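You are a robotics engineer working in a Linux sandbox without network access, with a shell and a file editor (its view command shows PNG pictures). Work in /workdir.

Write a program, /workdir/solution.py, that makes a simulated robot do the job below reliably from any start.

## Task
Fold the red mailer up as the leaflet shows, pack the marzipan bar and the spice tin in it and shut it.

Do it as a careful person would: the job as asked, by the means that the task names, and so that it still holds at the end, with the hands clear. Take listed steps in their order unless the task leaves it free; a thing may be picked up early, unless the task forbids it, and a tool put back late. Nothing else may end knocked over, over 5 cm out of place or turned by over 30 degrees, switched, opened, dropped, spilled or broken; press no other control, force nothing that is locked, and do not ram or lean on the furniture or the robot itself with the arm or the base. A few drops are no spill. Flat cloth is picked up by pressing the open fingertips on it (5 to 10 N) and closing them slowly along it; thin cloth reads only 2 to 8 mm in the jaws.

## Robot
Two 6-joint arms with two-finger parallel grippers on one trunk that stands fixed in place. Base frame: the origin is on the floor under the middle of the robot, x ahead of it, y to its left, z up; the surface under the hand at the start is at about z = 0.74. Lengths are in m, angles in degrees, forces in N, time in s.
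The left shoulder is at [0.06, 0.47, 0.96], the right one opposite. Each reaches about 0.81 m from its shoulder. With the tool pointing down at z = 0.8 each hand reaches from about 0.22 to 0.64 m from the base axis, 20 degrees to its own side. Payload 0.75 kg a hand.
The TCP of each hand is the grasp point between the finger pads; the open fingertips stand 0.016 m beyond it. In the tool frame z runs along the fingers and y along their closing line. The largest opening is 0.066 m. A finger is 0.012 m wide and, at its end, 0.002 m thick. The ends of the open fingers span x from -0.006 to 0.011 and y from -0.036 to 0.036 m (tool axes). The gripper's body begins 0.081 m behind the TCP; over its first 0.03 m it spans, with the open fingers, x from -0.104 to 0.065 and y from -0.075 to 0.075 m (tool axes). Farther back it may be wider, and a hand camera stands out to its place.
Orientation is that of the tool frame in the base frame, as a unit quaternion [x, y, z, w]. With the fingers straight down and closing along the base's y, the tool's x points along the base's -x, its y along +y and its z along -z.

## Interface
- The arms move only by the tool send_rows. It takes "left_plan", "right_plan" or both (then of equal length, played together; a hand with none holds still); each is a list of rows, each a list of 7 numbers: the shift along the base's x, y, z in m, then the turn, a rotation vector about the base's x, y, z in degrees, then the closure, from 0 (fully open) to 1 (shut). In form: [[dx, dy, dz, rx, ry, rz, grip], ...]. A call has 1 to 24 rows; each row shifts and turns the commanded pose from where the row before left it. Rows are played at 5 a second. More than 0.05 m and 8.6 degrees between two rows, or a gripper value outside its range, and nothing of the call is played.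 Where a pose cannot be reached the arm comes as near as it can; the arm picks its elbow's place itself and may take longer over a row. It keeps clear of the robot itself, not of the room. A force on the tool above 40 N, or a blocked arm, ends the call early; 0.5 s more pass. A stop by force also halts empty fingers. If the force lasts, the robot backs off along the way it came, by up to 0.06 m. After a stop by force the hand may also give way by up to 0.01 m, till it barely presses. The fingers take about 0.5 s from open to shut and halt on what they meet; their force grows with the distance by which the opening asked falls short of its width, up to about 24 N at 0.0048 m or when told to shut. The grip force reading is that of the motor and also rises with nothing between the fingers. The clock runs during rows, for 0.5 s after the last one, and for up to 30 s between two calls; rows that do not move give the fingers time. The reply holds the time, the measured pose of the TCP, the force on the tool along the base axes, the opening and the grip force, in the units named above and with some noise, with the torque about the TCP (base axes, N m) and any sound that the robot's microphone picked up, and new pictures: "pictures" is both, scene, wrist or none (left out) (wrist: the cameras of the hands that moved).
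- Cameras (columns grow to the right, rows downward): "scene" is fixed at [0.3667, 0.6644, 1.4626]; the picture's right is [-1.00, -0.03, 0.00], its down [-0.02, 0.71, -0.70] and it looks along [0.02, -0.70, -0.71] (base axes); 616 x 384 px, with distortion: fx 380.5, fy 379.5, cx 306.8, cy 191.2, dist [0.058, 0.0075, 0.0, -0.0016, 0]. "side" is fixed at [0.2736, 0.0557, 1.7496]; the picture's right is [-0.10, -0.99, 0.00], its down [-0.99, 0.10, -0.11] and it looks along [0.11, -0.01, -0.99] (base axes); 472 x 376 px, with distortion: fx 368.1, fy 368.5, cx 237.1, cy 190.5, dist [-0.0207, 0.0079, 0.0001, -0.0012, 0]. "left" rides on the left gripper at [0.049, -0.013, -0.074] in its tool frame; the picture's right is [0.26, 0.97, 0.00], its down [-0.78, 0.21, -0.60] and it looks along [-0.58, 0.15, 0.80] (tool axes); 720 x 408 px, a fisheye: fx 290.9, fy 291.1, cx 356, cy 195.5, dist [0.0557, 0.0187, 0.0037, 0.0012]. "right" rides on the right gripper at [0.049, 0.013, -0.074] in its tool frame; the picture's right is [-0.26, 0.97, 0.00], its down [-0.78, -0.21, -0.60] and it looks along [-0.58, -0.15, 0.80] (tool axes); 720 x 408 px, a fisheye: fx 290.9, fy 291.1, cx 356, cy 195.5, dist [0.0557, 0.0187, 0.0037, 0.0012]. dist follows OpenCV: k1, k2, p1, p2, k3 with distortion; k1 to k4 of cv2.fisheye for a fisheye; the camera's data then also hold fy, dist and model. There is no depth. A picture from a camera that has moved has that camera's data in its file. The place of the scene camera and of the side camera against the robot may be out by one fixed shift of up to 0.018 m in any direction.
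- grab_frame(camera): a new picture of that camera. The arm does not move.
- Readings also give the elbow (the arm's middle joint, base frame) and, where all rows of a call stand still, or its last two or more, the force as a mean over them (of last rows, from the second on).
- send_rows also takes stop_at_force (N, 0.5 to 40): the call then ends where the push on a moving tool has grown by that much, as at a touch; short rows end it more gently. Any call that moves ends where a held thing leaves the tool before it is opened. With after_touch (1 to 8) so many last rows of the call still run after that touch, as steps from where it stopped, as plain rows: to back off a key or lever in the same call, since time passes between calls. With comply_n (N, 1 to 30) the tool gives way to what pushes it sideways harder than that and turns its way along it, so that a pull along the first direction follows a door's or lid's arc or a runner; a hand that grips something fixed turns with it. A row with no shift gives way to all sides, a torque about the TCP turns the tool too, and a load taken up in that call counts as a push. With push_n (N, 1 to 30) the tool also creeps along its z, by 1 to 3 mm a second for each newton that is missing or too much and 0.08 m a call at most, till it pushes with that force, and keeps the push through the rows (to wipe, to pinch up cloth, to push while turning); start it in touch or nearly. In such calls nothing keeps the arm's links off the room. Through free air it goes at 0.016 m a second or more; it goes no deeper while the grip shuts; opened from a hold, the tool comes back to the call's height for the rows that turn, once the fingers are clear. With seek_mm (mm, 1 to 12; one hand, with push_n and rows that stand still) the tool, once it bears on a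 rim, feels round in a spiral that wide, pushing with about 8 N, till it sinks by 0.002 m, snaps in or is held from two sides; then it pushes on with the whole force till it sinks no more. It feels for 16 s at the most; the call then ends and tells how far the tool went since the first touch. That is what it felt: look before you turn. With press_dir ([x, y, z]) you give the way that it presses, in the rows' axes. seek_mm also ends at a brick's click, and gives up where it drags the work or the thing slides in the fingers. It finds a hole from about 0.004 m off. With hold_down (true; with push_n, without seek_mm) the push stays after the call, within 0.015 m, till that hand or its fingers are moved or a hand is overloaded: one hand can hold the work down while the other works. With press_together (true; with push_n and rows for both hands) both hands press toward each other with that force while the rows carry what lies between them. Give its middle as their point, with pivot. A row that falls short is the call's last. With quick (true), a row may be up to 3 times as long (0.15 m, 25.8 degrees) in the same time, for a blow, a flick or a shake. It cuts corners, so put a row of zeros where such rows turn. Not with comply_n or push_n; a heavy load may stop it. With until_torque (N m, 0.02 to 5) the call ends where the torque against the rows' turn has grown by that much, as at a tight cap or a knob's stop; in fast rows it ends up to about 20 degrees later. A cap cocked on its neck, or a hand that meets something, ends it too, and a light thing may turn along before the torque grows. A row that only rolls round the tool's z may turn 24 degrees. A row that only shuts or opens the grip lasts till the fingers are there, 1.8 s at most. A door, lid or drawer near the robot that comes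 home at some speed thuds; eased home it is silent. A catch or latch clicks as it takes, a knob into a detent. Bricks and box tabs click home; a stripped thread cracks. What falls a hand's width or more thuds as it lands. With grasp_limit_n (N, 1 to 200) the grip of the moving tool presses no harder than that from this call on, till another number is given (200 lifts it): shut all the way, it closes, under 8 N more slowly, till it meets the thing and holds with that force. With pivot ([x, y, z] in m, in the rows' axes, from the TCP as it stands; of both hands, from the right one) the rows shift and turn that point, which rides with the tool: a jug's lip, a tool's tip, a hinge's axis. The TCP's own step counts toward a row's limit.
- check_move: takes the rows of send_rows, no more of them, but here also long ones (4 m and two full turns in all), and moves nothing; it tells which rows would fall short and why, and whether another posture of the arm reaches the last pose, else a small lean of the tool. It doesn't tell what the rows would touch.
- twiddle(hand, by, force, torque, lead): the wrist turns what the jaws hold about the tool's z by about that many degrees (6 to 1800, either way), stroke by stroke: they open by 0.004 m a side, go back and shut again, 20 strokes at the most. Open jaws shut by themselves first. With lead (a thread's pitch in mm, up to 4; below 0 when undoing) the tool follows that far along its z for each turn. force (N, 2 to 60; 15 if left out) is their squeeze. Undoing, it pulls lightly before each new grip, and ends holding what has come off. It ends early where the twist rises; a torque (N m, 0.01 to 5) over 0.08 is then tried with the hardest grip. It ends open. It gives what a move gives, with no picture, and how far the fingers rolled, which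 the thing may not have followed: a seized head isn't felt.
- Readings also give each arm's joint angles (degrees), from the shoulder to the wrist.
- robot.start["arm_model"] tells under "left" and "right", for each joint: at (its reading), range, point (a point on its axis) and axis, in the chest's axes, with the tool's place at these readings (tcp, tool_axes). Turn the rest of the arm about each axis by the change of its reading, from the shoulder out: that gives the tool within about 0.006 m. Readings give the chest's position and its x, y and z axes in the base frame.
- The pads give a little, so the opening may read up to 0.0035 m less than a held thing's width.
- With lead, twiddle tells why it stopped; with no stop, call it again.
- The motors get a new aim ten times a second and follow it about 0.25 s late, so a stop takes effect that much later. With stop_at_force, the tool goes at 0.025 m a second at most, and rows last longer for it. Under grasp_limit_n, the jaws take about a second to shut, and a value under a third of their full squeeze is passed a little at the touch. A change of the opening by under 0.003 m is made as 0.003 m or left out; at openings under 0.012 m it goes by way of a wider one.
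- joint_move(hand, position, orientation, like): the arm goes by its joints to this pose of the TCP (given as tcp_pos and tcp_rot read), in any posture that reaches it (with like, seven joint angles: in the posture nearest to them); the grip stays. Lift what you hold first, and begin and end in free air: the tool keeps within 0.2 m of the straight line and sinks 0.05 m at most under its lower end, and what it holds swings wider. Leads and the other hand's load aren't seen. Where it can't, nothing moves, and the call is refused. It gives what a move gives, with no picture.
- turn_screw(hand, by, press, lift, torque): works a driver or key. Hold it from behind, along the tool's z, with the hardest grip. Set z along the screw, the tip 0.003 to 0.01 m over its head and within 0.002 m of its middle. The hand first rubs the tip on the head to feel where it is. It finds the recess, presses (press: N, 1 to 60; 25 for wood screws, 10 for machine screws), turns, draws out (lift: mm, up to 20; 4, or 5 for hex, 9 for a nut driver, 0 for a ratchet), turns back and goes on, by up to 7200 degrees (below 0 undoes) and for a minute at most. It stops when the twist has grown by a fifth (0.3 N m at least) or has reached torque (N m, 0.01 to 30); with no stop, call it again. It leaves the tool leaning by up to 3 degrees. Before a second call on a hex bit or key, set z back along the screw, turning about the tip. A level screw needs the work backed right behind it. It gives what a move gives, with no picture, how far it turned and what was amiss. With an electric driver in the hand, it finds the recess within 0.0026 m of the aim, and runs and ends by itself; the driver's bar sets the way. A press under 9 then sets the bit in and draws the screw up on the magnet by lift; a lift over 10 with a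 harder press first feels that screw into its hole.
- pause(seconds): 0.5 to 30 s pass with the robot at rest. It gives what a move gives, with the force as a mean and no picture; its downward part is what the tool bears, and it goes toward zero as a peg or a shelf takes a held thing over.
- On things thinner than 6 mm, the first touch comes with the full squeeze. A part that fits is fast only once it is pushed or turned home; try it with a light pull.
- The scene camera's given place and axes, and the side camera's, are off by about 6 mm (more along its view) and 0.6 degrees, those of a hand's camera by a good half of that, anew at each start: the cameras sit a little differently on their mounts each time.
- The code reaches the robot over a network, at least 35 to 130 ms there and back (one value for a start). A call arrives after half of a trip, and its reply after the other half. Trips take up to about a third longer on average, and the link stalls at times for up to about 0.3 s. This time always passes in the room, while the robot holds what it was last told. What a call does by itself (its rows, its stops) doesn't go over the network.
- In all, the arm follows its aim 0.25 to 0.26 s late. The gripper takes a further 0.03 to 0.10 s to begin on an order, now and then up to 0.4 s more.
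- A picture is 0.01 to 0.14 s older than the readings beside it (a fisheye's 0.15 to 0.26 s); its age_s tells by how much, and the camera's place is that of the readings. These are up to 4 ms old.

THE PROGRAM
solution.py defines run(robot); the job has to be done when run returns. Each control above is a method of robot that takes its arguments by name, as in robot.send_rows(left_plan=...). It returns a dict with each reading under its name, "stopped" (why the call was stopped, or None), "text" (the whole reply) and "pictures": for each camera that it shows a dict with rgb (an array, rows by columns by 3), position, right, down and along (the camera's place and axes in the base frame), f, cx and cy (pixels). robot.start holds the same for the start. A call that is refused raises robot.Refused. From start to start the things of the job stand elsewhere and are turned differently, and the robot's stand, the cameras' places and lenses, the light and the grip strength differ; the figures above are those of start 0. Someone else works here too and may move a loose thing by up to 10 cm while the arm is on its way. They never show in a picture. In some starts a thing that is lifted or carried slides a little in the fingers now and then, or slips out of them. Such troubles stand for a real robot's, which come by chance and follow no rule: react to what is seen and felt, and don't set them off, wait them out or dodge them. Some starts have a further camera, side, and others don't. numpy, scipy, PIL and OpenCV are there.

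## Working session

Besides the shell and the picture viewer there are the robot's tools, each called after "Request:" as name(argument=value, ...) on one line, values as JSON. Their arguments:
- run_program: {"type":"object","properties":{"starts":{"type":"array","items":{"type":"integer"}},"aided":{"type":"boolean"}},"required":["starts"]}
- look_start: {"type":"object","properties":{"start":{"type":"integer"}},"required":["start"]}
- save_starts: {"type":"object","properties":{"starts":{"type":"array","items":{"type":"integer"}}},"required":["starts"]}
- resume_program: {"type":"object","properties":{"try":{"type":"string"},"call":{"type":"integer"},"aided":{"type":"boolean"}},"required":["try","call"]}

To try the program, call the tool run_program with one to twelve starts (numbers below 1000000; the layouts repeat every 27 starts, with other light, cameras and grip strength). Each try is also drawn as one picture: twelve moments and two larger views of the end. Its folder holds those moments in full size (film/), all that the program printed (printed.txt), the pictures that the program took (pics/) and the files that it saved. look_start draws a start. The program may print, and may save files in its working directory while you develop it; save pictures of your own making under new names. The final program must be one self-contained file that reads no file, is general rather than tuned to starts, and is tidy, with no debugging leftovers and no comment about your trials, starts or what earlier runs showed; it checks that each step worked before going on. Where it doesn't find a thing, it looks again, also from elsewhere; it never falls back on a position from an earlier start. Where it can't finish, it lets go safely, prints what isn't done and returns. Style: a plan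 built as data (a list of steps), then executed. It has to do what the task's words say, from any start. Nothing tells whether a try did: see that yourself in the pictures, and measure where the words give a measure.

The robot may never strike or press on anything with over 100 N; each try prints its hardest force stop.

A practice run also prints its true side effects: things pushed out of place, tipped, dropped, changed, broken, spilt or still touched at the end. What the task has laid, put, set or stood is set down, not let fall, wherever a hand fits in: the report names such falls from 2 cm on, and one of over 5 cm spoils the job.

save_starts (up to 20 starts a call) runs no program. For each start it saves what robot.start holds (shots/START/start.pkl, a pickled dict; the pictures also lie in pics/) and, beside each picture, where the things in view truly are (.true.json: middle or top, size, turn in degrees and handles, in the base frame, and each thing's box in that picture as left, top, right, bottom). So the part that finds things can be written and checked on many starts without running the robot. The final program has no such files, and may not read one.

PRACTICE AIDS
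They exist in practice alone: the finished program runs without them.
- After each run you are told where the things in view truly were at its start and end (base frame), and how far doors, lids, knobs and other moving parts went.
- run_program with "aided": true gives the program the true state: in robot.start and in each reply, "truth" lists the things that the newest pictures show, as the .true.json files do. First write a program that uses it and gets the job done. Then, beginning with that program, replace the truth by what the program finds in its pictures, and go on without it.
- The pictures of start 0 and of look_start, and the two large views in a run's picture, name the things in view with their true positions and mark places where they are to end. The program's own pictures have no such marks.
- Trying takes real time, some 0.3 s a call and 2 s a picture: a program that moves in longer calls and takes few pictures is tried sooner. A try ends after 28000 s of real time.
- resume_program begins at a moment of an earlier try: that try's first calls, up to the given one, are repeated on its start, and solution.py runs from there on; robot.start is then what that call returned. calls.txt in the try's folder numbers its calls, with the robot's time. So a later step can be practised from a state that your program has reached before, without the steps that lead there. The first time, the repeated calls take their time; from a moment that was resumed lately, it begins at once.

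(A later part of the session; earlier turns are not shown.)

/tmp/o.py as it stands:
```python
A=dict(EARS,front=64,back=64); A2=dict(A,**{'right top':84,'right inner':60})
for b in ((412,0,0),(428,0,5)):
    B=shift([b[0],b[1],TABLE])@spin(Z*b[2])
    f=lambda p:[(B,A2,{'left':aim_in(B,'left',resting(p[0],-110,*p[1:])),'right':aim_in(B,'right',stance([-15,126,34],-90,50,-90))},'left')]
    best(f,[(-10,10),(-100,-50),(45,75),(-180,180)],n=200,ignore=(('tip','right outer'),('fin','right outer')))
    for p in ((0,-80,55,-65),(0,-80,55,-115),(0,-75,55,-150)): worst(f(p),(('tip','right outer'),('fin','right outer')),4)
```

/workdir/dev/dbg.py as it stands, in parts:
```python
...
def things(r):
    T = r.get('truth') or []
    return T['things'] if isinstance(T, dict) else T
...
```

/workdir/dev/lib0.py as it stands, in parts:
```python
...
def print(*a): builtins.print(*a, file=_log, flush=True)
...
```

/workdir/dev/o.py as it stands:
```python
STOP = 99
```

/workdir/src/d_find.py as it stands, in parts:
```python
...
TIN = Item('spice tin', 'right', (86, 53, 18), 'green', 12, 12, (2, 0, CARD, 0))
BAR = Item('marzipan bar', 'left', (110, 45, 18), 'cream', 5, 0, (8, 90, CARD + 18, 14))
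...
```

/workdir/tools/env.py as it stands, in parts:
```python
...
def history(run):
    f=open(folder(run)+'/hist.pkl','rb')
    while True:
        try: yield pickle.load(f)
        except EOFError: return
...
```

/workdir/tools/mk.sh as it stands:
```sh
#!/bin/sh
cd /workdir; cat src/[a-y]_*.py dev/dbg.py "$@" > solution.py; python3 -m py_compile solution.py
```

```bash
cd /workdir; cat > /tmp/v.py <<'E'
exec(open('/workdir/tools/env.py').read())
np.set_printoptions(formatter={'float':lambda v:'%.0f'%v})
for run,a,b,name,h in (('057_25',596,604,BAR.name,'left'),('055_15',22,27,TIN.name,'right')):
    for n,k,step,where,tips,place,c,r in history(run):
        if a<=n<=b and k!='grab_frame':
            t=[t for t in things(r) if t['name']==name]
            print(run,n,r['time_s'],where[-4:-2],tips[h][0],'w%.0f'%(r[h+'_gripper_width']*1000),t and (np.array(t[0]['centre'])*1000,t[0]['tilt']))
E
python3 /tmp/v.py; tools/mk.sh dev/o.py
```

```text
057_25 597 1141.5 ['take_up:1691', 'follow:968'] [-105 373 5] w66 (array([298, 377, 749]), 0)
057_25 598 1144.5 ['pack:1758', 'take_up:1694'] [-106 373 4] w45 (array([295, 377, 749]), 0)
057_25 599 1149.9 ['carry:1705', 'follow:968'] [-44 222 106] w45 (array([360, 229, 851]), 0)
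057_25 600 1153.1 ['carry:1705', 'follow:968'] [-22 154 109] w16 (array([358, 193, 749]), 0)
057_25 601 1155.1 ['carry:1711', 'follow:968'] [-27 157 162] w0 (array([358, 193, 749]), 0)
057_25 602 1155.9 ['withdraw:1168', 'retrace:1042'] [-27 156 163] w0 (array([358, 193, 749]), 0)
057_25 603 1161.4 ['look_from:1214', 'swing:1017'] [-36 151 174] w66 (array([358, 193, 749]), 0)
057_25 604 1163.4 ['look_from:1214', 'swing:1017'] [-6 167 185] w66 (array([358, 193, 749]), 0)
055_15 22 40.3 ['take_up:1645', 'follow:938'] [83 -261 4] w66 (array([480, -256, 749]), 0)
055_15 23 41.9 ['park:1690', 'take_up:1648'] [82 -262 3] w52 (array([479, -255, 749]), 0)
055_15 24 47.3 ['carry:1659', 'follow:938'] [-76 -309 21] w22 (array([361, -330, 749]), 0)
055_15 25 49.3 ['carry:1665', 'follow:938'] [-71 -309 87] w0 (array([361, -330, 749]), 0)
055_15 26 50.1 ['withdraw:1134', 'retrace:1008'] [-71 -309 87] w0 (array([361, -330, 749]), 0)
055_15 27 55.6 ['look_from:1178', 'swing:984'] [-65 -166 118] w66 (array([361, -330, 749]), 0)
```

```bash
cd /workdir; cp -r src backup/src_ctx13b; cat src/[a-y]_*.py > backup/final_v2.py; python3 -c "print([n%27 for n in (47,1041,1050,1002,1052,1068,1013,1025,1042,1018,1011,1064)])"
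```

```text
[20, 15, 24, 3, 26, 15, 14, 26, 16, 19, 12, 11]
```

Request:
run_program(starts=[47,1041,1050,1002,1052,1068,1013,1025,1042,1018,1011,1064], aided=true)

```text
start 47: the program ran to its end; ended at 1458 s after 754 calls; force stops 0; side effects: none; picture: runs/067_start47/film.png
truly, at the start (base frame, m): red mailer middle [0.353, 0.016, 0.741], turned -94.0 degrees; marzipan bar middle [0.4, 0.388, 0.749], turned -38.0 degrees; red mailer inside top [0.357, 0.016, 0.743], turned -94.0 degrees; spice tin middle [0.433, -0.27, 0.749], turned -153.0 degrees; red mailer left inner wall middle [0.367, 0.215, 0.741], turned to 0.0 degrees (shut 90.0, open 0.0); red mailer left wall top middle [0.365, 0.181, 0.741], turned to 0.0 degrees (shut 90.0, open 0.0); red mailer left outer wall middle [0.362, 0.146, 0.741], turned to -0.0 degrees (shut 90.0, open 0.0); red mailer left back ear middle [0.448, 0.13, 0.741], turned to 0.0 degrees (shut 90.0, open 0.0); red mailer right wall top middle [0.341, -0.148, 0.741], turned to 0.0 degrees (shut 90.0, open 0.0); red mailer right outer wall middle [0.343, -0.113, 0.741], turned to -0.0 degrees (shut 90.0, open 0.0); red mailer left lid wing middle [0.535, 0.113, 0.741], turned to 0.0 degrees (shut 90.0, open 0.0); red mailer right inner wall middle [0.338, -0.182, 0.741], turned to 0.0 degrees (shut 90.0, open 0.0); red mailer right front ear middle [0.258, -0.097, 0.741], turned to -0.0 degrees (shut 90.0, open 0.0); red mailer left front ear middle [0.275, 0.142, 0.741], turned to -0.0 degrees (shut 90.0, open 0.0); red mailer right back ear middle [0.43, -0.11, 0.741], turned to 0.0 degrees (shut 90.0, open 0.0); red mailer back wall middle [0.441, 0.01, 0.741], turned to -0.0 degrees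 (shut 90.0, open 0.0)
truly, at the end (base frame, m): red mailer middle [0.4, 0.003, 0.741], turned -93.0 degrees; marzipan bar middle [0.406, 0.001, 0.77], turned -92.0 degrees; red mailer inside top [0.404, 0.002, 0.743], turned -93.0 degrees; spice tin middle [0.4, -0.002, 0.752], turned 178.0 degrees; red mailer right wall top middle [0.395, -0.092, 0.804], turned to 93.1 degrees (shut 90.0, open 0.0); red mailer left wall top middle [0.404, 0.098, 0.805], turned to 81.3 degrees (shut 90.0, open 0.0); red mailer right outer wall middle [0.395, -0.096, 0.773], turned to 89.6 degrees (shut 90.0, open 0.0); red mailer left outer wall middle [0.404, 0.101, 0.773], turned to 89.6 degrees (shut 90.0, open 0.0); red mailer right front ear middle [0.364, -0.091, 0.772], turned to 89.5 degrees (shut 90.0, open 0.0); red mailer right inner wall middle [0.396, -0.089, 0.773], turned to 86.2 degrees (shut 90.0, open 0.0); red mailer left front ear middle [0.372, 0.099, 0.772], turned to 89.5 degrees (shut 90.0, open 0.0); red mailer left inner wall middle [0.404, 0.094, 0.775], turned to 98.0 degrees (shut 90.0, open 0.0); red mailer left back ear middle [0.435, 0.096, 0.771], turned to 89.5 degrees (shut 90.0, open 0.0); red mailer right lid wing middle [0.397, -0.083, 0.779], turned to 93.3 degrees (shut 90.0, open 0.0); red mailer left lid wing middle [0.404, 0.089, 0.779], turned to 90.9 degrees (shut 90.0, open 0.0); red mailer lid middle [0.4, 0.003, 0.802], turned to 91.3 degrees (shut 90.0, open 0.0)
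truly, parts that move: red mailer left inner wall turns from 90 (shut) to 0 (open) degrees: 0 at the start, -0.1 to 108.8 on the way, 98 at the end; red mailer left wall top turns from 90 (shut) to 0 (open) degrees: 0 at the start, 0 to 99 on the way, 81.3 at the end; red mailer left outer wall turns from 90 (shut) to 0 (open) degrees: -0 at the start, -0.1 to 90.4 on the way, 89.6 at the end; red mailer left back ear turns from 90 (shut) to 0 (open) degrees: 0 at the start, -23.7 to 164.2 on the way, 89.5 at the end; red mailer right wall top turns from 90 (shut) to 0 (open) degrees: 0 at the start, 0 to 104.2 on the way, 93.1 at the end; red mailer right outer wall turns from 90 (shut) to 0 (open) degrees: -0 at the start, -0.1 to 90.5 on the way, 89.6 at the end; red mailer left lid wing turns from 90 (shut) to 0 (open) degrees: 0 at the start, 0 to 156.1 on the way, 90.9 at the end; red mailer right inner wall turns from 90 (shut) to 0 (open) degrees: 0 at the start, 0 to 110.9 on the way, 86.2 at the end
The mailer is folded, packed and shut.

start 1041: the program ran to its end; ended at 1384 s after 716 calls; force stops 0; side effects: none; picture: runs/067_start1041/film.png
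truly, at the start (base frame, m): red mailer middle [0.325, -0.027, 0.741], turned -73.0 degrees; marzipan bar middle [0.407, 0.351, 0.749], turned -23.0 degrees; red mailer inside top [0.329, -0.025, 0.743], turned -73.0 degrees; spice tin middle [0.48, -0.256, 0.749], turned -130.0 degrees; red mailer right outer wall middle [0.362, -0.151, 0.741], turned to -0.0 degrees (shut 90.0, open 0.0); red mailer right front ear middle [0.276, -0.166, 0.741], turned to -0.0 degrees (shut 90.0, open 0.0); red mailer right wall top middle [0.372, -0.185, 0.741], turned to 0.0 degrees (shut 90.0, open 0.0); red mailer front wall middle [0.241, -0.052, 0.741], turned to 0.0 degrees (shut 90.0, open 0.0); red mailer right back ear middle [0.442, -0.117, 0.741], turned to 0.0 degrees (shut 90.0, open 0.0); red mailer right inner wall middle [0.382, -0.217, 0.741], turned to 0.0 degrees (shut 90.0, open 0.0); red mailer back wall middle [0.41, -0.001, 0.741], turned to -0.0 degrees (shut 90.0, open 0.0); red mailer right lid wing middle [0.524, -0.083, 0.741], turned to 0.0 degrees (shut 90.0, open 0.0); red mailer lid middle [0.492, 0.023, 0.741], turned to -0.0 degrees (shut 90.0, open 0.0); red mailer left outer wall middle [0.288, 0.098, 0.741], turned to -0.0 degrees (shut 90.0, open 0.0); red mailer left front ear middle [0.208, 0.064, 0.741], turned to -0.0 degrees (shut 90.0, open 0.0); red mailer left wall top middle [0.278, 0.131, 0.741], turned to 0.0 degrees (shut 90.0, open 0.0)
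truly, at the end (base frame, m): red mailer middle [0.394, 0.001, 0.741], turned -91.0 degrees; marzipan bar middle [0.4, 0.002, 0.77], turned -91.0 degrees; red mailer inside top [0.398, 0.001, 0.743], turned -91.0 degrees; spice tin middle [0.398, -0.001, 0.752], turned 179.0 degrees; red mailer right wall top middle [0.391, -0.094, 0.804], turned to 93.9 degrees (shut 90.0, open 0.0); red mailer left wall top middle [0.396, 0.096, 0.805], turned to 82.4 degrees (shut 90.0, open 0.0); red mailer right outer wall middle [0.391, -0.097, 0.773], turned to 89.6 degrees (shut 90.0, open 0.0); red mailer left outer wall middle [0.396, 0.1, 0.773], turned to 89.6 degrees (shut 90.0, open 0.0); red mailer right front ear middle [0.36, -0.093, 0.772], turned to 89.5 degrees (shut 90.0, open 0.0); red mailer right back ear middle [0.422, -0.095, 0.771], turned to 89.5 degrees (shut 90.0, open 0.0); red mailer right inner wall middle [0.392, -0.09, 0.773], turned to 85.4 degrees (shut 90.0, open 0.0); red mailer left front ear middle [0.365, 0.097, 0.772], turned to 89.6 degrees (shut 90.0, open 0.0); red mailer left inner wall middle [0.396, 0.093, 0.774], turned to 96.8 degrees (shut 90.0, open 0.0); red mailer left back ear middle [0.427, 0.096, 0.771], turned to 89.5 degrees (shut 90.0, open 0.0); red mailer right lid wing middle [0.393, -0.084, 0.779], turned to 95.0 degrees (shut 90.0, open 0.0); red mailer left lid wing middle [0.397, 0.088, 0.779], turned to 91.6 degrees (shut 90.0, open 0.0)
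truly, parts that move: red mailer right outer wall turns from 90 (shut) to 0 (open) degrees: -0 at the start, -0.1 to 90.6 on the way, 89.6 at the end; red mailer right front ear turns from 90 (shut) to 0 (open) degrees: -0 at the start, -17.4 to 159.9 on the way, 89.5 at the end; red mailer right wall top turns from 90 (shut) to 0 (open) degrees: 0 at the start, 0 to 104.4 on the way, 93.9 at the end; red mailer front wall turns from 90 (shut) to 0 (open) degrees: 0 at the start, 0 to 142.7 on the way, 89.3 at the end; red mailer right back ear turns from 90 (shut) to 0 (open) degrees: 0 at the start, -9.7 to 163.3 on the way, 89.5 at the end; red mailer right inner wall turns from 90 (shut) to 0 (open) degrees: 0 at the start, 0 to 112.3 on the way, 85.4 at the end; red mailer back wall turns from 90 (shut) to 0 (open) degrees: -0 at the start, -0 to 146 on the way, 91.2 at the end; red mailer right lid wing turns from 90 (shut) to 0 (open) degrees: 0 at the start, 0 to 161.3 on the way, 95 at the end
The mailer is folded, packed and shut.

start 1050: the program ran to its end; ended at 1897 s after 833 calls; force stops 0; side effects: none; picture: runs/067_start1050/film.png
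truly, at the start (base frame, m): red mailer middle [0.298, -0.027, 0.741], turned -99.0 degrees; marzipan bar middle [0.441, 0.357, 0.749], turned 18.0 degrees; red mailer inside top [0.302, -0.028, 0.743], turned -99.0 degrees; spice tin middle [0.348, -0.334, 0.749], turned -141.0 degrees; red mailer right back ear middle [0.365, -0.159, 0.741], turned to 0.0 degrees (shut 90.0, open 0.0); red mailer right outer wall middle [0.278, -0.156, 0.741], turned to -0.0 degrees (shut 90.0, open 0.0); red mailer right wall top middle [0.273, -0.19, 0.741], turned to 0.0 degrees (shut 90.0, open 0.0); red mailer back wall middle [0.385, -0.041, 0.741], turned to -0.0 degrees (shut 90.0, open 0.0); red mailer right inner wall middle [0.267, -0.224, 0.741], turned to 0.0 degrees (shut 90.0, open 0.0); red mailer right lid wing middle [0.454, -0.163, 0.741], turned to 0.0 degrees (shut 90.0, open 0.0); red mailer right front ear middle [0.194, -0.132, 0.741], turned to -0.0 degrees (shut 90.0, open 0.0); red mailer left wall top middle [0.324, 0.136, 0.741], turned to 0.0 degrees (shut 90.0, open 0.0); red mailer left inner wall middle [0.329, 0.169, 0.741], turned to 0.0 degrees (shut 90.0, open 0.0); red mailer left outer wall middle [0.318, 0.101, 0.741], turned to -0.0 degrees (shut 90.0, open 0.0); red mailer lid middle [0.471, -0.054, 0.741], turned to -0.0 degrees (shut 90.0, open 0.0); red mailer front wall middle [0.212, -0.014, 0.741], turned to 0.0 degrees (shut 90.0, open 0.0)
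truly, at the end (base frame, m): red mailer middle [0.284, 0.058, 0.798], turned -34.0 degrees; marzipan bar middle [0.458, 0.196, 0.776], turned 54.0 degrees; red mailer inside top [0.285, 0.059, 0.794], turned -34.0 degrees; spice tin middle [0.613, 0.216, 0.749], turned 114.0 degrees; red mailer tuck flap middle [0.395, 0.221, 0.755], turned to 29.6 degrees (shut 90.0, open 0.0); red mailer left lid wing middle [0.274, 0.208, 0.764], turned to 75.7 degrees (shut 90.0, open 0.0); red mailer lid middle [0.35, 0.155, 0.742], turned to -0.7 degrees (shut 90.0, open 0.0); red mailer right lid wing middle [0.427, 0.104, 0.764], turned to 76.7 degrees (shut 90.0, open 0.0); red mailer left wall top middle [0.241, 0.164, 0.798], turned to 78.8 degrees (shut 90.0, open 0.0); red mailer front wall middle [0.302, 0.084, 0.854], turned to 91.0 degrees (shut 90.0, open 0.0); red mailer right wall top middle [0.398, 0.057, 0.798], turned to 82.8 degrees (shut 90.0, open 0.0); red mailer left front ear middle [0.222, 0.136, 0.829], turned to 89.5 degrees (shut 90.0, open 0.0); red mailer left inner wall middle [0.227, 0.137, 0.798], turned to 100.4 degrees (shut 90.0, open 0.0); red mailer left outer wall middle [0.22, 0.139, 0.798], turned to 89.7 degrees (shut 90.0, open 0.0); red mailer back wall middle [0.302, 0.084, 0.742], turned to 90.5 degrees (shut 90.0, open 0.0); red mailer left back ear middle [0.222, 0.136, 0.767], turned to 89.5 degrees (shut 90.0, open 0.0)
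truly, parts that move: red mailer right back ear turns from 90 (shut) to 0 (open) degrees: 0 at the start, -9.9 to 161.9 on the way, 89.5 at the end; red mailer right outer wall turns from 90 (shut) to 0 (open) degrees: -0 at the start, -0.1 to 90.6 on the way, 89.6 at the end; red mailer right wall top turns from 90 (shut) to 0 (open) degrees: 0 at the start, 0 to 97.9 on the way, 82.8 at the end; red mailer back wall turns from 90 (shut) to 0 (open) degrees: -0 at the start, -0 to 146.2 on the way, 90.5 at the end; red mailer right inner wall turns from 90 (shut) to 0 (open) degrees: 0 at the start, 0 to 110.6 on the way, 96.5 at the end; red mailer right lid wing turns from 90 (shut) to 0 (open) degrees: 0 at the start, 0 to 160.5 on the way, 76.7 at the end; red mailer right front ear turns from 90 (shut) to 0 (open) degrees: -0 at the start, -17.3 to 158.8 on the way, 89.5 at the end; red mailer left wall top turns from 90 (shut) to 0 (open) degrees: 0 at the start, 0 to 102.7 on the way, 78.8 at the end
bend the tuck flap: the mailer cannot be made out
bend the tuck flap: the mailer is not where it was; the mailer cannot be made out
bend the tuck flap: the mailer is not where it was; the mailer cannot be made out
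bend the tuck flap: the mailer is not where it was; the mailer cannot be made out
bend the tuck flap: the mailer is not where it was; the mailer cannot be made out
Not done: bend the tuck flap, shut the lid

start 1002: the program ran to its end; ended at 1341 s after 714 calls; force stops 0; side effects: none; picture: runs/067_start1002/film.png
truly, at the start (base frame, m): red mailer middle [0.352, -0.029, 0.741], turned -80.0 degrees; marzipan bar middle [0.394, 0.364, 0.749], turned 15.0 degrees; red mailer inside top [0.356, -0.028, 0.743], turned -80.0 degrees; spice tin middle [0.303, -0.307, 0.749], turned -133.0 degrees; red mailer right wall top middle [0.381, -0.191, 0.741], turned to 0.0 degrees (shut 90.0, open 0.0); red mailer right outer wall middle [0.375, -0.157, 0.741], turned to -0.0 degrees (shut 90.0, open 0.0); red mailer right inner wall middle [0.387, -0.225, 0.741], turned to 0.0 degrees (shut 90.0, open 0.0); red mailer right front ear middle [0.288, -0.162, 0.741], turned to -0.0 degrees (shut 90.0, open 0.0); red mailer right back ear middle [0.458, -0.132, 0.741], turned to 0.0 degrees (shut 90.0, open 0.0); red mailer left inner wall middle [0.318, 0.167, 0.741], turned to 0.0 degrees (shut 90.0, open 0.0); red mailer left wall top middle [0.324, 0.134, 0.741], turned to 0.0 degrees (shut 90.0, open 0.0); red mailer left back ear middle [0.417, 0.105, 0.741], turned to 0.0 degrees (shut 90.0, open 0.0); red mailer left outer wall middle [0.33, 0.099, 0.741], turned to -0.0 degrees (shut 90.0, open 0.0); red mailer front wall middle [0.266, -0.044, 0.741], turned to 0.0 degrees (shut 90.0, open 0.0); red mailer back wall middle [0.439, -0.013, 0.741], turned to -0.0 degrees (shut 90.0, open 0.0); red mailer left lid wing middle [0.505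, 0.11, 0.741], turned to 0.0 degrees (shut 90.0, open 0.0)
truly, at the end (base frame, m): red mailer middle [0.401, -0.003, 0.741], turned -91.0 degrees; marzipan bar middle [0.407, 0.0, 0.77], turned 89.0 degrees; red mailer inside top [0.405, -0.003, 0.743], turned -91.0 degrees; spice tin middle [0.402, -0.005, 0.752], turned 179.0 degrees; red mailer right wall top middle [0.4, -0.098, 0.804], turned to 94.1 degrees (shut 90.0, open 0.0); red mailer left wall top middle [0.403, 0.093, 0.804], turned to 94.3 degrees (shut 90.0, open 0.0); red mailer right outer wall middle [0.4, -0.101, 0.773], turned to 89.6 degrees (shut 90.0, open 0.0); red mailer left outer wall middle [0.403, 0.096, 0.773], turned to 89.6 degrees (shut 90.0, open 0.0); red mailer right front ear middle [0.368, -0.097, 0.772], turned to 89.5 degrees (shut 90.0, open 0.0); red mailer right back ear middle [0.431, -0.098, 0.771], turned to 89.5 degrees (shut 90.0, open 0.0); red mailer right inner wall middle [0.4, -0.094, 0.773], turned to 85.2 degrees (shut 90.0, open 0.0); red mailer left front ear middle [0.371, 0.093, 0.772], turned to 89.5 degrees (shut 90.0, open 0.0); red mailer left inner wall middle [0.403, 0.089, 0.773], turned to 85.1 degrees (shut 90.0, open 0.0); red mailer left back ear middle [0.434, 0.092, 0.771], turned to 89.5 degrees (shut 90.0, open 0.0); red mailer right lid wing middle [0.401, -0.087, 0.779], turned to 95.4 degrees (shut 90.0, open 0.0); red mailer left lid wing middle [0.404, 0.084, 0.779], turned to 90.9 degrees (shut 90.0, open 0.0)
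truly, parts that move: red mailer right wall top turns from 90 (shut) to 0 (open) degrees: 0 at the start, 0 to 105.4 on the way, 94.1 at the end; red mailer right outer wall turns from 90 (shut) to 0 (open) degrees: -0 at the start, -0 to 90.6 on the way, 89.6 at the end; red mailer right inner wall turns from 90 (shut) to 0 (open) degrees: 0 at the start, 0 to 109.7 on the way, 85.2 at the end; red mailer right front ear turns from 90 (shut) to 0 (open) degrees: -0 at the start, -18 to 160.9 on the way, 89.5 at the end; red mailer right back ear turns from 90 (shut) to 0 (open) degrees: 0 at the start, -8.4 to 163.4 on the way, 89.5 at the end; red mailer left inner wall turns from 90 (shut) to 0 (open) degrees: 0 at the start, -0.1 to 109.1 on the way, 85.1 at the end; red mailer left wall top turns from 90 (shut) to 0 (open) degrees: 0 at the start, 0 to 110 on the way, 94.3 at the end; red mailer left back ear turns from 90 (shut) to 0 (open) degrees: 0 at the start, -21 to 163.6 on the way, 89.5 at the end
The mailer is folded, packed and shut.

start 1052: the program ran to its end; ended at 1529 s after 808 calls; force stops 0; side effects: none; picture: runs/067_start1052/film.png
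truly, at the start (base frame, m): red mailer middle [0.324, 0.055, 0.741], turned -115.0 degrees; marzipan bar middle [0.284, 0.278, 0.749], turned 22.0 degrees; red mailer inside top [0.327, 0.053, 0.743], turned -115.0 degrees; spice tin middle [0.494, -0.298, 0.749], turned 164.0 degrees; red mailer left outer wall middle [0.379, 0.173, 0.741], turned to -0.0 degrees (shut 90.0, open 0.0); red mailer left wall top middle [0.394, 0.204, 0.741], turned to 0.0 degrees (shut 90.0, open 0.0); red mailer left inner wall middle [0.408, 0.235, 0.741], turned to 0.0 degrees (shut 90.0, open 0.0); red mailer left back ear middle [0.453, 0.127, 0.741], turned to 0.0 degrees (shut 90.0, open 0.0); red mailer left front ear middle [0.296, 0.2, 0.741], turned to -0.0 degrees (shut 90.0, open 0.0); red mailer back wall middle [0.403, 0.017, 0.741], turned to -0.0 degrees (shut 90.0, open 0.0); red mailer front wall middle [0.244, 0.092, 0.741], turned to 0.0 degrees (shut 90.0, open 0.0); red mailer right back ear middle [0.351, -0.09, 0.741], turned to 0.0 degrees (shut 90.0, open 0.0); red mailer left lid wing middle [0.529, 0.08, 0.741], turned to 0.0 degrees (shut 90.0, open 0.0); red mailer right wall top middle [0.253, -0.094, 0.741], turned to 0.0 degrees (shut 90.0, open 0.0); red mailer right inner wall middle [0.239, -0.125, 0.741], turned to 0.0 degrees (shut 90.0, open 0.0); red mailer right outer wall middle [0.268, -0.063, 0.741], turned to -0.0 degrees (shut 90.0, open 0.0)
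truly, at the end (base frame, m): red mailer middle [0.415, 0.004, 0.741], turned -87.0 degrees; marzipan bar middle [0.425, 0.005, 0.77], turned -87.0 degrees; red mailer inside top [0.419, 0.004, 0.743], turned -87.0 degrees; spice tin middle [0.422, 0.003, 0.752], turned -177.0 degrees; red mailer right wall top middle [0.42, -0.091, 0.804], turned to 94.3 degrees (shut 90.0, open 0.0); red mailer left wall top middle [0.41, 0.099, 0.804], turned to 94.3 degrees (shut 90.0, open 0.0); red mailer right outer wall middle [0.42, -0.094, 0.773], turned to 89.6 degrees (shut 90.0, open 0.0); red mailer left outer wall middle [0.409, 0.102, 0.773], turned to 89.6 degrees (shut 90.0, open 0.0); red mailer right front ear middle [0.388, -0.093, 0.772], turned to 89.5 degrees (shut 90.0, open 0.0); red mailer right back ear middle [0.451, -0.089, 0.771], turned to 89.5 degrees (shut 90.0, open 0.0); red mailer right inner wall middle [0.42, -0.087, 0.773], turned to 85.0 degrees (shut 90.0, open 0.0); red mailer left front ear middle [0.378, 0.097, 0.772], turned to 89.5 degrees (shut 90.0, open 0.0); red mailer left back ear middle [0.44, 0.101, 0.771], turned to 89.5 degrees (shut 90.0, open 0.0); red mailer left inner wall middle [0.41, 0.095, 0.773], turned to 85.5 degrees (shut 90.0, open 0.0); red mailer right lid wing middle [0.421, -0.082, 0.779], turned to 92.3 degrees (shut 90.0, open 0.0); red mailer left lid wing middle [0.411, 0.091, 0.779], turned to 90.4 degrees (shut 90.0, open 0.0)
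truly, parts that move: red mailer left outer wall turns from 90 (shut) to 0 (open) degrees: -0 at the start, -0.1 to 90.5 on the way, 89.6 at the end; red mailer left wall top turns from 90 (shut) to 0 (open) degrees: 0 at the start, 0 to 106.6 on the way, 94.3 at the end; red mailer left inner wall turns from 90 (shut) to 0 (open) degrees: 0 at the start, -0.1 to 111.6 on the way, 85.5 at the end; red mailer left back ear turns from 90 (shut) to 0 (open) degrees: 0 at the start, -22.2 to 164 on the way, 89.5 at the end; red mailer left front ear turns from 90 (shut) to 0 (open) degrees: -0 at the start, -13.4 to 167.2 on the way, 89.5 at the end; red mailer back wall turns from 90 (shut) to 0 (open) degrees: -0 at the start, -0 to 145.8 on the way, 91.2 at the end; red mailer front wall turns from 90 (shut) to 0 (open) degrees: 0 at the start, 0 to 141.4 on the way, 89.3 at the end; red mailer right back ear turns from 90 (shut) to 0 (open) degrees: 0 at the start, -9.2 to 161.9 on the way, 89.5 at the end
fold the left wing in: the left wing stands at 17 degrees
The mailer is folded, packed and shut.

start 1068: the program ran to its end; ended at 1340 s after 720 calls; force stops 0; side effects: none; picture: runs/067_start1068/film.png
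truly, at the start (base frame, m): red mailer middle [0.325, -0.027, 0.741], turned -73.0 degrees; marzipan bar middle [0.407, 0.351, 0.749], turned -23.0 degrees; red mailer inside top [0.329, -0.025, 0.743], turned -73.0 degrees; spice tin middle [0.48, -0.256, 0.749], turned -130.0 degrees; red mailer front wall middle [0.241, -0.052, 0.741], turned to 0.0 degrees (shut 90.0, open 0.0); red mailer right front ear middle [0.276, -0.166, 0.741], turned to -0.0 degrees (shut 90.0, open 0.0); red mailer left wall top middle [0.278, 0.131, 0.741], turned to 0.0 degrees (shut 90.0, open 0.0); red mailer left outer wall middle [0.288, 0.098, 0.741], turned to -0.0 degrees (shut 90.0, open 0.0); red mailer left inner wall middle [0.269, 0.164, 0.741], turned to 0.0 degrees (shut 90.0, open 0.0); red mailer left back ear middle [0.374, 0.113, 0.741], turned to 0.0 degrees (shut 90.0, open 0.0); red mailer right outer wall middle [0.362, -0.151, 0.741], turned to -0.0 degrees (shut 90.0, open 0.0); red mailer right wall top middle [0.372, -0.185, 0.741], turned to 0.0 degrees (shut 90.0, open 0.0); red mailer left front ear middle [0.208, 0.064, 0.741], turned to -0.0 degrees (shut 90.0, open 0.0); red mailer left lid wing middle [0.461, 0.129, 0.741], turned to 0.0 degrees (shut 90.0, open 0.0); red mailer back wall middle [0.41, -0.001, 0.741], turned to -0.0 degrees (shut 90.0, open 0.0); red mailer right inner wall middle [0.382, -0.217, 0.741], turned to 0.0 degrees (shut 90.0, open 0.0)
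truly, at the end (base frame, m): red mailer middle [0.396, -0.002, 0.741], turned -92.0 degrees; marzipan bar middle [0.403, 0.003, 0.77], turned -93.0 degrees; red mailer inside top [0.4, -0.002, 0.743], turned -92.0 degrees; spice tin middle [0.399, -0.004, 0.752], turned -1.0 degrees; red mailer right wall top middle [0.393, -0.097, 0.804], turned to 94.0 degrees (shut 90.0, open 0.0); red mailer left wall top middle [0.4, 0.093, 0.805], turned to 84.7 degrees (shut 90.0, open 0.0); red mailer right outer wall middle [0.393, -0.1, 0.773], turned to 89.6 degrees (shut 90.0, open 0.0); red mailer left outer wall middle [0.4, 0.096, 0.773], turned to 89.6 degrees (shut 90.0, open 0.0); red mailer right back ear middle [0.424, -0.098, 0.771], turned to 89.5 degrees (shut 90.0, open 0.0); red mailer right inner wall middle [0.393, -0.093, 0.773], turned to 85.4 degrees (shut 90.0, open 0.0); red mailer left front ear middle [0.368, 0.094, 0.772], turned to 89.5 degrees (shut 90.0, open 0.0); red mailer left inner wall middle [0.399, 0.089, 0.774], turned to 94.6 degrees (shut 90.0, open 0.0); red mailer left back ear middle [0.43, 0.092, 0.771], turned to 89.5 degrees (shut 90.0, open 0.0); red mailer right lid wing middle [0.395, -0.087, 0.779], turned to 94.9 degrees (shut 90.0, open 0.0); red mailer left lid wing middle [0.4, 0.085, 0.779], turned to 90.2 degrees (shut 90.0, open 0.0); red mailer lid middle [0.397, -0.002, 0.802], turned to 91.3 degrees (shut 90.0, open 0.0)
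truly, parts that move: red mailer front wall turns from 90 (shut) to 0 (open) degrees: 0 at the start, 0 to 142.6 on the way, 89.3 at the end; red mailer right front ear turns from 90 (shut) to 0 (open) degrees: -0 at the start, -16.9 to 159.8 on the way, 89.5 at the end; red mailer left wall top turns from 90 (shut) to 0 (open) degrees: 0 at the start, 0 to 103.1 on the way, 84.7 at the end; red mailer left outer wall turns from 90 (shut) to 0 (open) degrees: -0 at the start, -0.1 to 90.4 on the way, 89.6 at the end; red mailer left inner wall turns from 90 (shut) to 0 (open) degrees: 0 at the start, -0.1 to 108.2 on the way, 94.6 at the end; red mailer left back ear turns from 90 (shut) to 0 (open) degrees: 0 at the start, -21.3 to 162 on the way, 89.5 at the end; red mailer right outer wall turns from 90 (shut) to 0 (open) degrees: -0 at the start, -0.1 to 90.6 on the way, 89.6 at the end; red mailer right wall top turns from 90 (shut) to 0 (open) degrees: 0 at the start, 0 to 101.6 on the way, 94 at the end
The mailer is folded, packed and shut.

start 1013: the program ran to its end; ended at 1408 s after 759 calls; force stops 0; side effects: none; picture: runs/067_start1013/film.png
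truly, at the start (base frame, m): red mailer middle [0.346, 0.02, 0.741], turned -58.0 degrees; marzipan bar middle [0.318, 0.303, 0.749], turned 18.0 degrees; red mailer inside top [0.349, 0.022, 0.743], turned -58.0 degrees; spice tin middle [0.349, -0.389, 0.749], turned -175.0 degrees; red mailer right front ear middle [0.337, -0.127, 0.741], turned to -0.0 degrees (shut 90.0, open 0.0); red mailer right outer wall middle [0.415, -0.09, 0.741], turned to -0.0 degrees (shut 90.0, open 0.0); red mailer right wall top middle [0.434, -0.119, 0.741], turned to 0.0 degrees (shut 90.0, open 0.0); red mailer front wall middle [0.272, -0.027, 0.741], turned to 0.0 degrees (shut 90.0, open 0.0); red mailer right inner wall middle [0.452, -0.148, 0.741], turned to 0.0 degrees (shut 90.0, open 0.0); red mailer left back ear middle [0.355, 0.168, 0.741], turned to 0.0 degrees (shut 90.0, open 0.0); red mailer left outer wall middle [0.276, 0.13, 0.741], turned to -0.0 degrees (shut 90.0, open 0.0); red mailer left wall top middle [0.258, 0.16, 0.741], turned to 0.0 degrees (shut 90.0, open 0.0); red mailer back wall middle [0.42, 0.067, 0.741], turned to -0.0 degrees (shut 90.0, open 0.0); red mailer left inner wall middle [0.24, 0.189, 0.741], turned to 0.0 degrees (shut 90.0, open 0.0); red mailer left front ear middle [0.209, 0.075, 0.741], turned to -0.0 degrees (shut 90.0, open 0.0); red mailer left lid wing middle [0.435, 0.207, 0.741], turned to 0.0 degrees (shut 90.0, open 0.0)
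truly, at the end (base frame, m): red mailer middle [0.407, 0.003, 0.741], turned -90.0 degrees; marzipan bar middle [0.414, 0.005, 0.77], turned -89.0 degrees; red mailer inside top [0.411, 0.003, 0.743], turned -90.0 degrees; spice tin middle [0.41, 0.0, 0.752], turned -179.0 degrees; red mailer right wall top middle [0.407, -0.093, 0.804], turned to 93.9 degrees (shut 90.0, open 0.0); red mailer left wall top middle [0.407, 0.098, 0.805], turned to 83.2 degrees (shut 90.0, open 0.0); red mailer right outer wall middle [0.407, -0.096, 0.773], turned to 89.6 degrees (shut 90.0, open 0.0); red mailer left outer wall middle [0.407, 0.101, 0.773], turned to 89.6 degrees (shut 90.0, open 0.0); red mailer right front ear middle [0.376, -0.093, 0.772], turned to 89.5 degrees (shut 90.0, open 0.0); red mailer right back ear middle [0.438, -0.092, 0.771], turned to 89.5 degrees (shut 90.0, open 0.0); red mailer right inner wall middle [0.407, -0.089, 0.773], turned to 85.4 degrees (shut 90.0, open 0.0); red mailer left front ear middle [0.375, 0.098, 0.772], turned to 89.5 degrees (shut 90.0, open 0.0); red mailer left inner wall middle [0.407, 0.094, 0.774], turned to 96.1 degrees (shut 90.0, open 0.0); red mailer left back ear middle [0.438, 0.098, 0.771], turned to 89.5 degrees (shut 90.0, open 0.0); red mailer right lid wing middle [0.408, -0.082, 0.779], turned to 95.7 degrees (shut 90.0, open 0.0); red mailer left lid wing middle [0.408, 0.089, 0.779], turned to 91.8 degrees (shut 90.0, open 0.0)
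truly, parts that move: red mailer right front ear turns from 90 (shut) to 0 (open) degrees: -0 at the start, -19.5 to 161 on the way, 89.5 at the end; red mailer right outer wall turns from 90 (shut) to 0 (open) degrees: -0 at the start, -0 to 90.7 on the way, 89.6 at the end; red mailer right wall top turns from 90 (shut) to 0 (open) degrees: 0 at the start, 0 to 103.5 on the way, 93.9 at the end; red mailer front wall turns from 90 (shut) to 0 (open) degrees: 0 at the start, 0 to 143.5 on the way, 89.4 at the end; red mailer right inner wall turns from 90 (shut) to 0 (open) degrees: 0 at the start, -0.1 to 110.7 on the way, 85.4 at the end; red mailer left back ear turns from 90 (shut) to 0 (open) degrees: 0 at the start, -21.8 to 164 on the way, 89.5 at the end; red mailer left outer wall turns from 90 (shut) to 0 (open) degrees: -0 at the start, -0.1 to 90.5 on the way, 89.6 at the end; red mailer left wall top turns from 90 (shut) to 0 (open) degrees: 0 at the start, 0 to 102.9 on the way, 83.2 at the end
The mailer is folded, packed and shut.

start 1025: the program ran to its end; ended at 1355 s after 726 calls; force stops 0; side effects: none; picture: runs/067_start1025/film.png
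truly, at the start (base frame, m): red mailer middle [0.324, 0.055, 0.741], turned -115.0 degrees; marzipan bar middle [0.284, 0.278, 0.749], turned 22.0 degrees; red mailer inside top [0.327, 0.053, 0.743], turned -115.0 degrees; spice tin middle [0.494, -0.298, 0.749], turned 164.0 degrees; red mailer left outer wall middle [0.379, 0.173, 0.741], turned to -0.0 degrees (shut 90.0, open 0.0); red mailer left wall top middle [0.394, 0.204, 0.741], turned to 0.0 degrees (shut 90.0, open 0.0); red mailer left inner wall middle [0.408, 0.235, 0.741], turned to 0.0 degrees (shut 90.0, open 0.0); red mailer left front ear middle [0.296, 0.2, 0.741], turned to -0.0 degrees (shut 90.0, open 0.0); red mailer left back ear middle [0.453, 0.127, 0.741], turned to 0.0 degrees (shut 90.0, open 0.0); red mailer front wall middle [0.244, 0.092, 0.741], turned to 0.0 degrees (shut 90.0, open 0.0); red mailer back wall middle [0.403, 0.017, 0.741], turned to -0.0 degrees (shut 90.0, open 0.0); red mailer right back ear middle [0.351, -0.09, 0.741], turned to 0.0 degrees (shut 90.0, open 0.0); red mailer left lid wing middle [0.529, 0.08, 0.741], turned to 0.0 degrees (shut 90.0, open 0.0); red mailer right outer wall middle [0.268, -0.063, 0.741], turned to -0.0 degrees (shut 90.0, open 0.0); red mailer right wall top middle [0.253, -0.094, 0.741], turned to 0.0 degrees (shut 90.0, open 0.0); red mailer right lid wing middle [0.435, -0.119, 0.741], turned to 0.0 degrees (shut 90.0, open 0.0)
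truly, at the end (base frame, m): red mailer middle [0.409, 0.004, 0.741], turned -89.0 degrees; marzipan bar middle [0.415, 0.006, 0.77], turned -88.0 degrees; red mailer inside top [0.413, 0.004, 0.743], turned -89.0 degrees; spice tin middle [0.411, 0.002, 0.752], turned -178.0 degrees; red mailer right wall top middle [0.411, -0.091, 0.804], turned to 93.5 degrees (shut 90.0, open 0.0); red mailer left wall top middle [0.407, 0.099, 0.804], turned to 94.2 degrees (shut 90.0, open 0.0); red mailer left outer wall middle [0.407, 0.102, 0.773], turned to 89.6 degrees (shut 90.0, open 0.0); red mailer right outer wall middle [0.411, -0.095, 0.773], turned to 89.6 degrees (shut 90.0, open 0.0); red mailer left front ear middle [0.375, 0.098, 0.772], turned to 89.5 degrees (shut 90.0, open 0.0); red mailer right back ear middle [0.442, -0.091, 0.771], turned to 89.5 degrees (shut 90.0, open 0.0); red mailer left back ear middle [0.438, 0.1, 0.771], turned to 89.5 degrees (shut 90.0, open 0.0); red mailer left inner wall middle [0.407, 0.095, 0.773], turned to 85.1 degrees (shut 90.0, open 0.0); red mailer right inner wall middle [0.411, -0.087, 0.773], turned to 85.8 degrees (shut 90.0, open 0.0); red mailer left lid wing middle [0.408, 0.089, 0.779], turned to 93.8 degrees (shut 90.0, open 0.0); red mailer right lid wing middle [0.412, -0.081, 0.779], turned to 94.6 degrees (shut 90.0, open 0.0); red mailer lid middle [0.409, 0.004, 0.802], turned to 91.5 degrees (shut 90.0, open 0.0)
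truly, parts that move: red mailer left outer wall turns from 90 (shut) to 0 (open) degrees: -0 at the start, -0.1 to 90.4 on the way, 89.6 at the end; red mailer left wall top turns from 90 (shut) to 0 (open) degrees: 0 at the start, 0 to 110.2 on the way, 94.2 at the end; red mailer left inner wall turns from 90 (shut) to 0 (open) degrees: 0 at the start, -0.1 to 110 on the way, 85.1 at the end; red mailer left front ear turns from 90 (shut) to 0 (open) degrees: -0 at the start, -18 to 167.4 on the way, 89.5 at the end; red mailer left back ear turns from 90 (shut) to 0 (open) degrees: 0 at the start, -23 to 164.1 on the way, 89.5 at the end; red mailer front wall turns from 90 (shut) to 0 (open) degrees: 0 at the start, 0 to 143 on the way, 89.3 at the end; red mailer back wall turns from 90 (shut) to 0 (open) degrees: -0 at the start, -0 to 146 on the way, 91.2 at the end; red mailer right back ear turns from 90 (shut) to 0 (open) degrees: 0 at the start, -9.7 to 160.3 on the way, 89.5 at the end
The mailer is folded, packed and shut.

start 1042: the program ran to its end; ended at 1394 s after 725 calls; force stops 0; side effects: none; picture: runs/067_start1042/film.png
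truly, at the start (base frame, m): red mailer middle [0.3, -0.029, 0.741], turned -92.0 degrees; marzipan bar middle [0.499, 0.222, 0.749], turned -10.0 degrees; red mailer inside top [0.304, -0.029, 0.743], turned -92.0 degrees; spice tin middle [0.425, -0.377, 0.749], turned -168.0 degrees; red mailer left outer wall middle [0.304, 0.101, 0.741], turned to -0.0 degrees (shut 90.0, open 0.0); red mailer left back ear middle [0.391, 0.088, 0.741], turned to 0.0 degrees (shut 90.0, open 0.0); red mailer left wall top middle [0.306, 0.136, 0.741], turned to 0.0 degrees (shut 90.0, open 0.0); red mailer left inner wall middle [0.307, 0.17, 0.741], turned to 0.0 degrees (shut 90.0, open 0.0); red mailer left front ear middle [0.217, 0.094, 0.741], turned to -0.0 degrees (shut 90.0, open 0.0); red mailer back wall middle [0.388, -0.032, 0.741], turned to -0.0 degrees (shut 90.0, open 0.0); red mailer left lid wing middle [0.478, 0.075, 0.741], turned to 0.0 degrees (shut 90.0, open 0.0); red mailer right inner wall middle [0.292, -0.228, 0.741], turned to 0.0 degrees (shut 90.0, open 0.0); red mailer right wall top middle [0.293, -0.193, 0.741], turned to 0.0 degrees (shut 90.0, open 0.0); red mailer right back ear middle [0.382, -0.152, 0.741], turned to 0.0 degrees (shut 90.0, open 0.0); red mailer front wall middle [0.212, -0.025, 0.741], turned to 0.0 degrees (shut 90.0, open 0.0); red mailer lid middle [0.474, -0.035, 0.741], turned to -0.0 degrees (shut 90.0, open 0.0)
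truly, at the end (base frame, m): red mailer middle [0.4, -0.01, 0.741], turned -93.0 degrees; marzipan bar middle [0.407, -0.009, 0.77], turned -94.0 degrees; red mailer inside top [0.404, -0.01, 0.743], turned -93.0 degrees; spice tin middle [0.401, -0.013, 0.752], turned -3.0 degrees; red mailer right wall top middle [0.395, -0.105, 0.804], turned to 94.1 degrees (shut 90.0, open 0.0); red mailer left wall top middle [0.405, 0.085, 0.804], turned to 94.4 degrees (shut 90.0, open 0.0); red mailer right outer wall middle [0.394, -0.108, 0.773], turned to 89.6 degrees (shut 90.0, open 0.0); red mailer left outer wall middle [0.405, 0.088, 0.773], turned to 89.6 degrees (shut 90.0, open 0.0); red mailer right front ear middle [0.363, -0.103, 0.772], turned to 89.5 degrees (shut 90.0, open 0.0); red mailer left front ear middle [0.373, 0.087, 0.772], turned to 89.5 degrees (shut 90.0, open 0.0); red mailer right back ear middle [0.426, -0.107, 0.771], turned to 89.5 degrees (shut 90.0, open 0.0); red mailer right inner wall middle [0.395, -0.101, 0.773], turned to 85.2 degrees (shut 90.0, open 0.0); red mailer left back ear middle [0.436, 0.083, 0.771], turned to 89.5 degrees (shut 90.0, open 0.0); red mailer left inner wall middle [0.405, 0.081, 0.773], turned to 85.0 degrees (shut 90.0, open 0.0); red mailer left lid wing middle [0.406, 0.076, 0.779], turned to 92.9 degrees (shut 90.0, open 0.0); red mailer right lid wing middle [0.396, -0.095, 0.779], turned to 94.8 degrees (shut 90.0, open 0.0)
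truly, parts that move: red mailer left outer wall turns from 90 (shut) to 0 (open) degrees: -0 at the start, -0.1 to 90.5 on the way, 89.6 at the end; red mailer left back ear turns from 90 (shut) to 0 (open) degrees: 0 at the start, -22.1 to 165 on the way, 89.5 at the end; red mailer left wall top turns from 90 (shut) to 0 (open) degrees: 0 at the start, 0 to 104.2 on the way, 94.4 at the end; red mailer left inner wall turns from 90 (shut) to 0 (open) degrees: 0 at the start, -0.1 to 106 on the way, 85 at the end; red mailer left front ear turns from 90 (shut) to 0 (open) degrees: -0 at the start, -20.1 to 166.2 on the way, 89.5 at the end; red mailer back wall turns from 90 (shut) to 0 (open) degrees: -0 at the start, -0 to 145.7 on the way, 91.2 at the end; red mailer left lid wing turns from 90 (shut) to 0 (open) degrees: 0 at the start, 0 to 157.2 on the way, 92.9 at the end; red mailer right inner wall turns from 90 (shut) to 0 (open) degrees: 0 at the start, 0 to 111.9 on the way, 85.2 at the end
The mailer is folded, packed and shut.

start 1018: the program ran to its end; ended at 1467 s after 796 calls; force stops 0; side effects: none; picture: runs/067_start1018/film.png
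truly, at the start (base frame, m): red mailer middle [0.322, 0.05, 0.741], turned -81.0 degrees; marzipan bar middle [0.379, 0.379, 0.749], turned -18.0 degrees; red mailer inside top [0.326, 0.05, 0.743], turned -81.0 degrees; spice tin middle [0.38, -0.367, 0.749], turned -171.0 degrees; red mailer right outer wall middle [0.342, -0.079, 0.741], turned to -0.0 degrees (shut 90.0, open 0.0); red mailer right wall top middle [0.348, -0.113, 0.741], turned to 0.0 degrees (shut 90.0, open 0.0); red mailer right inner wall middle [0.353, -0.147, 0.741], turned to 0.0 degrees (shut 90.0, open 0.0); red mailer right front ear middle [0.255, -0.083, 0.741], turned to -0.0 degrees (shut 90.0, open 0.0); red mailer right back ear middle [0.426, -0.055, 0.741], turned to 0.0 degrees (shut 90.0, open 0.0); red mailer left outer wall middle [0.301, 0.178, 0.741], turned to -0.0 degrees (shut 90.0, open 0.0); red mailer left wall top middle [0.295, 0.212, 0.741], turned to 0.0 degrees (shut 90.0, open 0.0); red mailer left back ear middle [0.388, 0.182, 0.741], turned to 0.0 degrees (shut 90.0, open 0.0); red mailer left inner wall middle [0.29, 0.246, 0.741], turned to 0.0 degrees (shut 90.0, open 0.0); red mailer front wall middle [0.235, 0.036, 0.741], turned to 0.0 degrees (shut 90.0, open 0.0); red mailer left front ear middle [0.217, 0.154, 0.741], turned to -0.0 degrees (shut 90.0, open 0.0); red mailer back wall middle [0.409, 0.064, 0.741], turned to -0.0 degrees (shut 90.0, open 0.0)
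truly, at the end (base frame, m): red mailer middle [0.402, -0.003, 0.741], turned -93.0 degrees; marzipan bar middle [0.408, -0.001, 0.77], turned -93.0 degrees; red mailer inside top [0.406, -0.003, 0.743], turned -93.0 degrees; spice tin middle [0.407, -0.003, 0.752], turned -3.0 degrees; red mailer right wall top middle [0.397, -0.098, 0.804], turned to 93.3 degrees (shut 90.0, open 0.0); red mailer right outer wall middle [0.397, -0.102, 0.773], turned to 89.6 degrees (shut 90.0, open 0.0); red mailer left wall top middle [0.408, 0.092, 0.805], turned to 85.1 degrees (shut 90.0, open 0.0); red mailer right front ear middle [0.365, -0.096, 0.772], turned to 89.6 degrees (shut 90.0, open 0.0); red mailer right back ear middle [0.428, -0.1, 0.771], turned to 89.7 degrees (shut 90.0, open 0.0); red mailer right inner wall middle [0.397, -0.094, 0.773], turned to 86.0 degrees (shut 90.0, open 0.0); red mailer left outer wall middle [0.408, 0.095, 0.773], turned to 89.6 degrees (shut 90.0, open 0.0); red mailer right lid wing middle [0.398, -0.089, 0.779], turned to 92.4 degrees (shut 90.0, open 0.0); red mailer left front ear middle [0.376, 0.094, 0.772], turned to 89.5 degrees (shut 90.0, open 0.0); red mailer left inner wall middle [0.407, 0.088, 0.774], turned to 94.2 degrees (shut 90.0, open 0.0); red mailer left back ear middle [0.438, 0.09, 0.771], turned to 89.5 degrees (shut 90.0, open 0.0); red mailer left lid wing middle [0.408, 0.083, 0.779], turned to 91.4 degrees (shut 90.0, open 0.0)
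truly, parts that move: red mailer right outer wall turns from 90 (shut) to 0 (open) degrees: -0 at the start, -0.1 to 90.6 on the way, 89.6 at the end; red mailer right wall top turns from 90 (shut) to 0 (open) degrees: 0 at the start, 0 to 104.9 on the way, 93.3 at the end; red mailer right inner wall turns from 90 (shut) to 0 (open) degrees: 0 at the start, -0.1 to 110.4 on the way, 86 at the end; red mailer right front ear turns from 90 (shut) to 0 (open) degrees: -0 at the start, -21 to 161.4 on the way, 89.6 at the end; red mailer right back ear turns from 90 (shut) to 0 (open) degrees: 0 at the start, -8.2 to 163.3 on the way, 89.7 at the end; red mailer left outer wall turns from 90 (shut) to 0 (open) degrees: -0 at the start, -0.1 to 90.5 on the way, 89.6 at the end; red mailer left wall top turns from 90 (shut) to 0 (open) degrees: 0 at the start, 0 to 106.2 on the way, 85.1 at the end; red mailer left back ear turns from 90 (shut) to 0 (open) degrees: 0 at the start, -21.1 to 163.1 on the way, 89.5 at the end
set the spice tin aside: the fingers have lost their hold; a move was cut short (it found no way there; nothing moved)
set the spice tin aside: the fingers have lost their hold; a move was cut short (it found no way there; nothing moved)
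The mailer is folded, packed and shut.

start 1011: the program ran to its end; ended at 1385 s after 763 calls; force stops 0; side effects: none; picture: runs/067_start1011/film.png
truly, at the start (base frame, m): red mailer middle [0.358, 0.029, 0.741], turned -126.0 degrees; marzipan bar middle [0.436, 0.365, 0.749], turned -14.0 degrees; red mailer inside top [0.361, 0.027, 0.743], turned -126.0 degrees; spice tin middle [0.416, -0.275, 0.749], turned -154.0 degrees; red mailer left front ear middle [0.359, 0.177, 0.741], turned to -0.0 degrees (shut 90.0, open 0.0); red mailer left outer wall middle [0.435, 0.134, 0.741], turned to -0.0 degrees (shut 90.0, open 0.0); red mailer left wall top middle [0.455, 0.163, 0.741], turned to 0.0 degrees (shut 90.0, open 0.0); red mailer left inner wall middle [0.475, 0.19, 0.741], turned to 0.0 degrees (shut 90.0, open 0.0); red mailer front wall middle [0.287, 0.081, 0.741], turned to 0.0 degrees (shut 90.0, open 0.0); red mailer left back ear middle [0.499, 0.075, 0.741], turned to 0.0 degrees (shut 90.0, open 0.0); red mailer right wall top middle [0.261, -0.104, 0.741], turned to 0.0 degrees (shut 90.0, open 0.0); red mailer right outer wall middle [0.282, -0.076, 0.741], turned to -0.0 degrees (shut 90.0, open 0.0); red mailer right inner wall middle [0.241, -0.132, 0.741], turned to 0.0 degrees (shut 90.0, open 0.0); red mailer right back ear middle [0.357, -0.119, 0.741], turned to 0.0 degrees (shut 90.0, open 0.0); red mailer right front ear middle [0.217, -0.017, 0.741], turned to -0.0 degrees (shut 90.0, open 0.0); red mailer back wall middle [0.429, -0.023, 0.741], turned to -0.0 degrees (shut 90.0, open 0.0)
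truly, at the end (base frame, m): red mailer middle [0.408, 0.003, 0.741], turned -90.0 degrees; marzipan bar middle [0.415, 0.002, 0.77], turned -90.0 degrees; red mailer inside top [0.412, 0.003, 0.743], turned -90.0 degrees; spice tin middle [0.41, 0.0, 0.752], turned 1.0 degrees; red mailer right wall top middle [0.409, -0.092, 0.804], turned to 94.0 degrees (shut 90.0, open 0.0); red mailer left wall top middle [0.408, 0.098, 0.804], turned to 94.0 degrees (shut 90.0, open 0.0); red mailer right outer wall middle [0.409, -0.096, 0.773], turned to 89.6 degrees (shut 90.0, open 0.0); red mailer left outer wall middle [0.408, 0.101, 0.773], turned to 89.6 degrees (shut 90.0, open 0.0); red mailer left front ear middle [0.376, 0.098, 0.772], turned to 89.9 degrees (shut 90.0, open 0.0); red mailer right front ear middle [0.377, -0.092, 0.772], turned to 89.5 degrees (shut 90.0, open 0.0); red mailer right inner wall middle [0.409, -0.089, 0.773], turned to 85.4 degrees (shut 90.0, open 0.0); red mailer left inner wall middle [0.408, 0.094, 0.773], turned to 85.3 degrees (shut 90.0, open 0.0); red mailer left back ear middle [0.439, 0.098, 0.771], turned to 89.9 degrees (shut 90.0, open 0.0); red mailer right lid wing middle [0.41, -0.083, 0.779], turned to 93.7 degrees (shut 90.0, open 0.0); red mailer left lid wing middle [0.409, 0.089, 0.779], turned to 92.5 degrees (shut 90.0, open 0.0); red mailer lid middle [0.409, 0.003, 0.802], turned to 91.5 degrees (shut 90.0, open 0.0)
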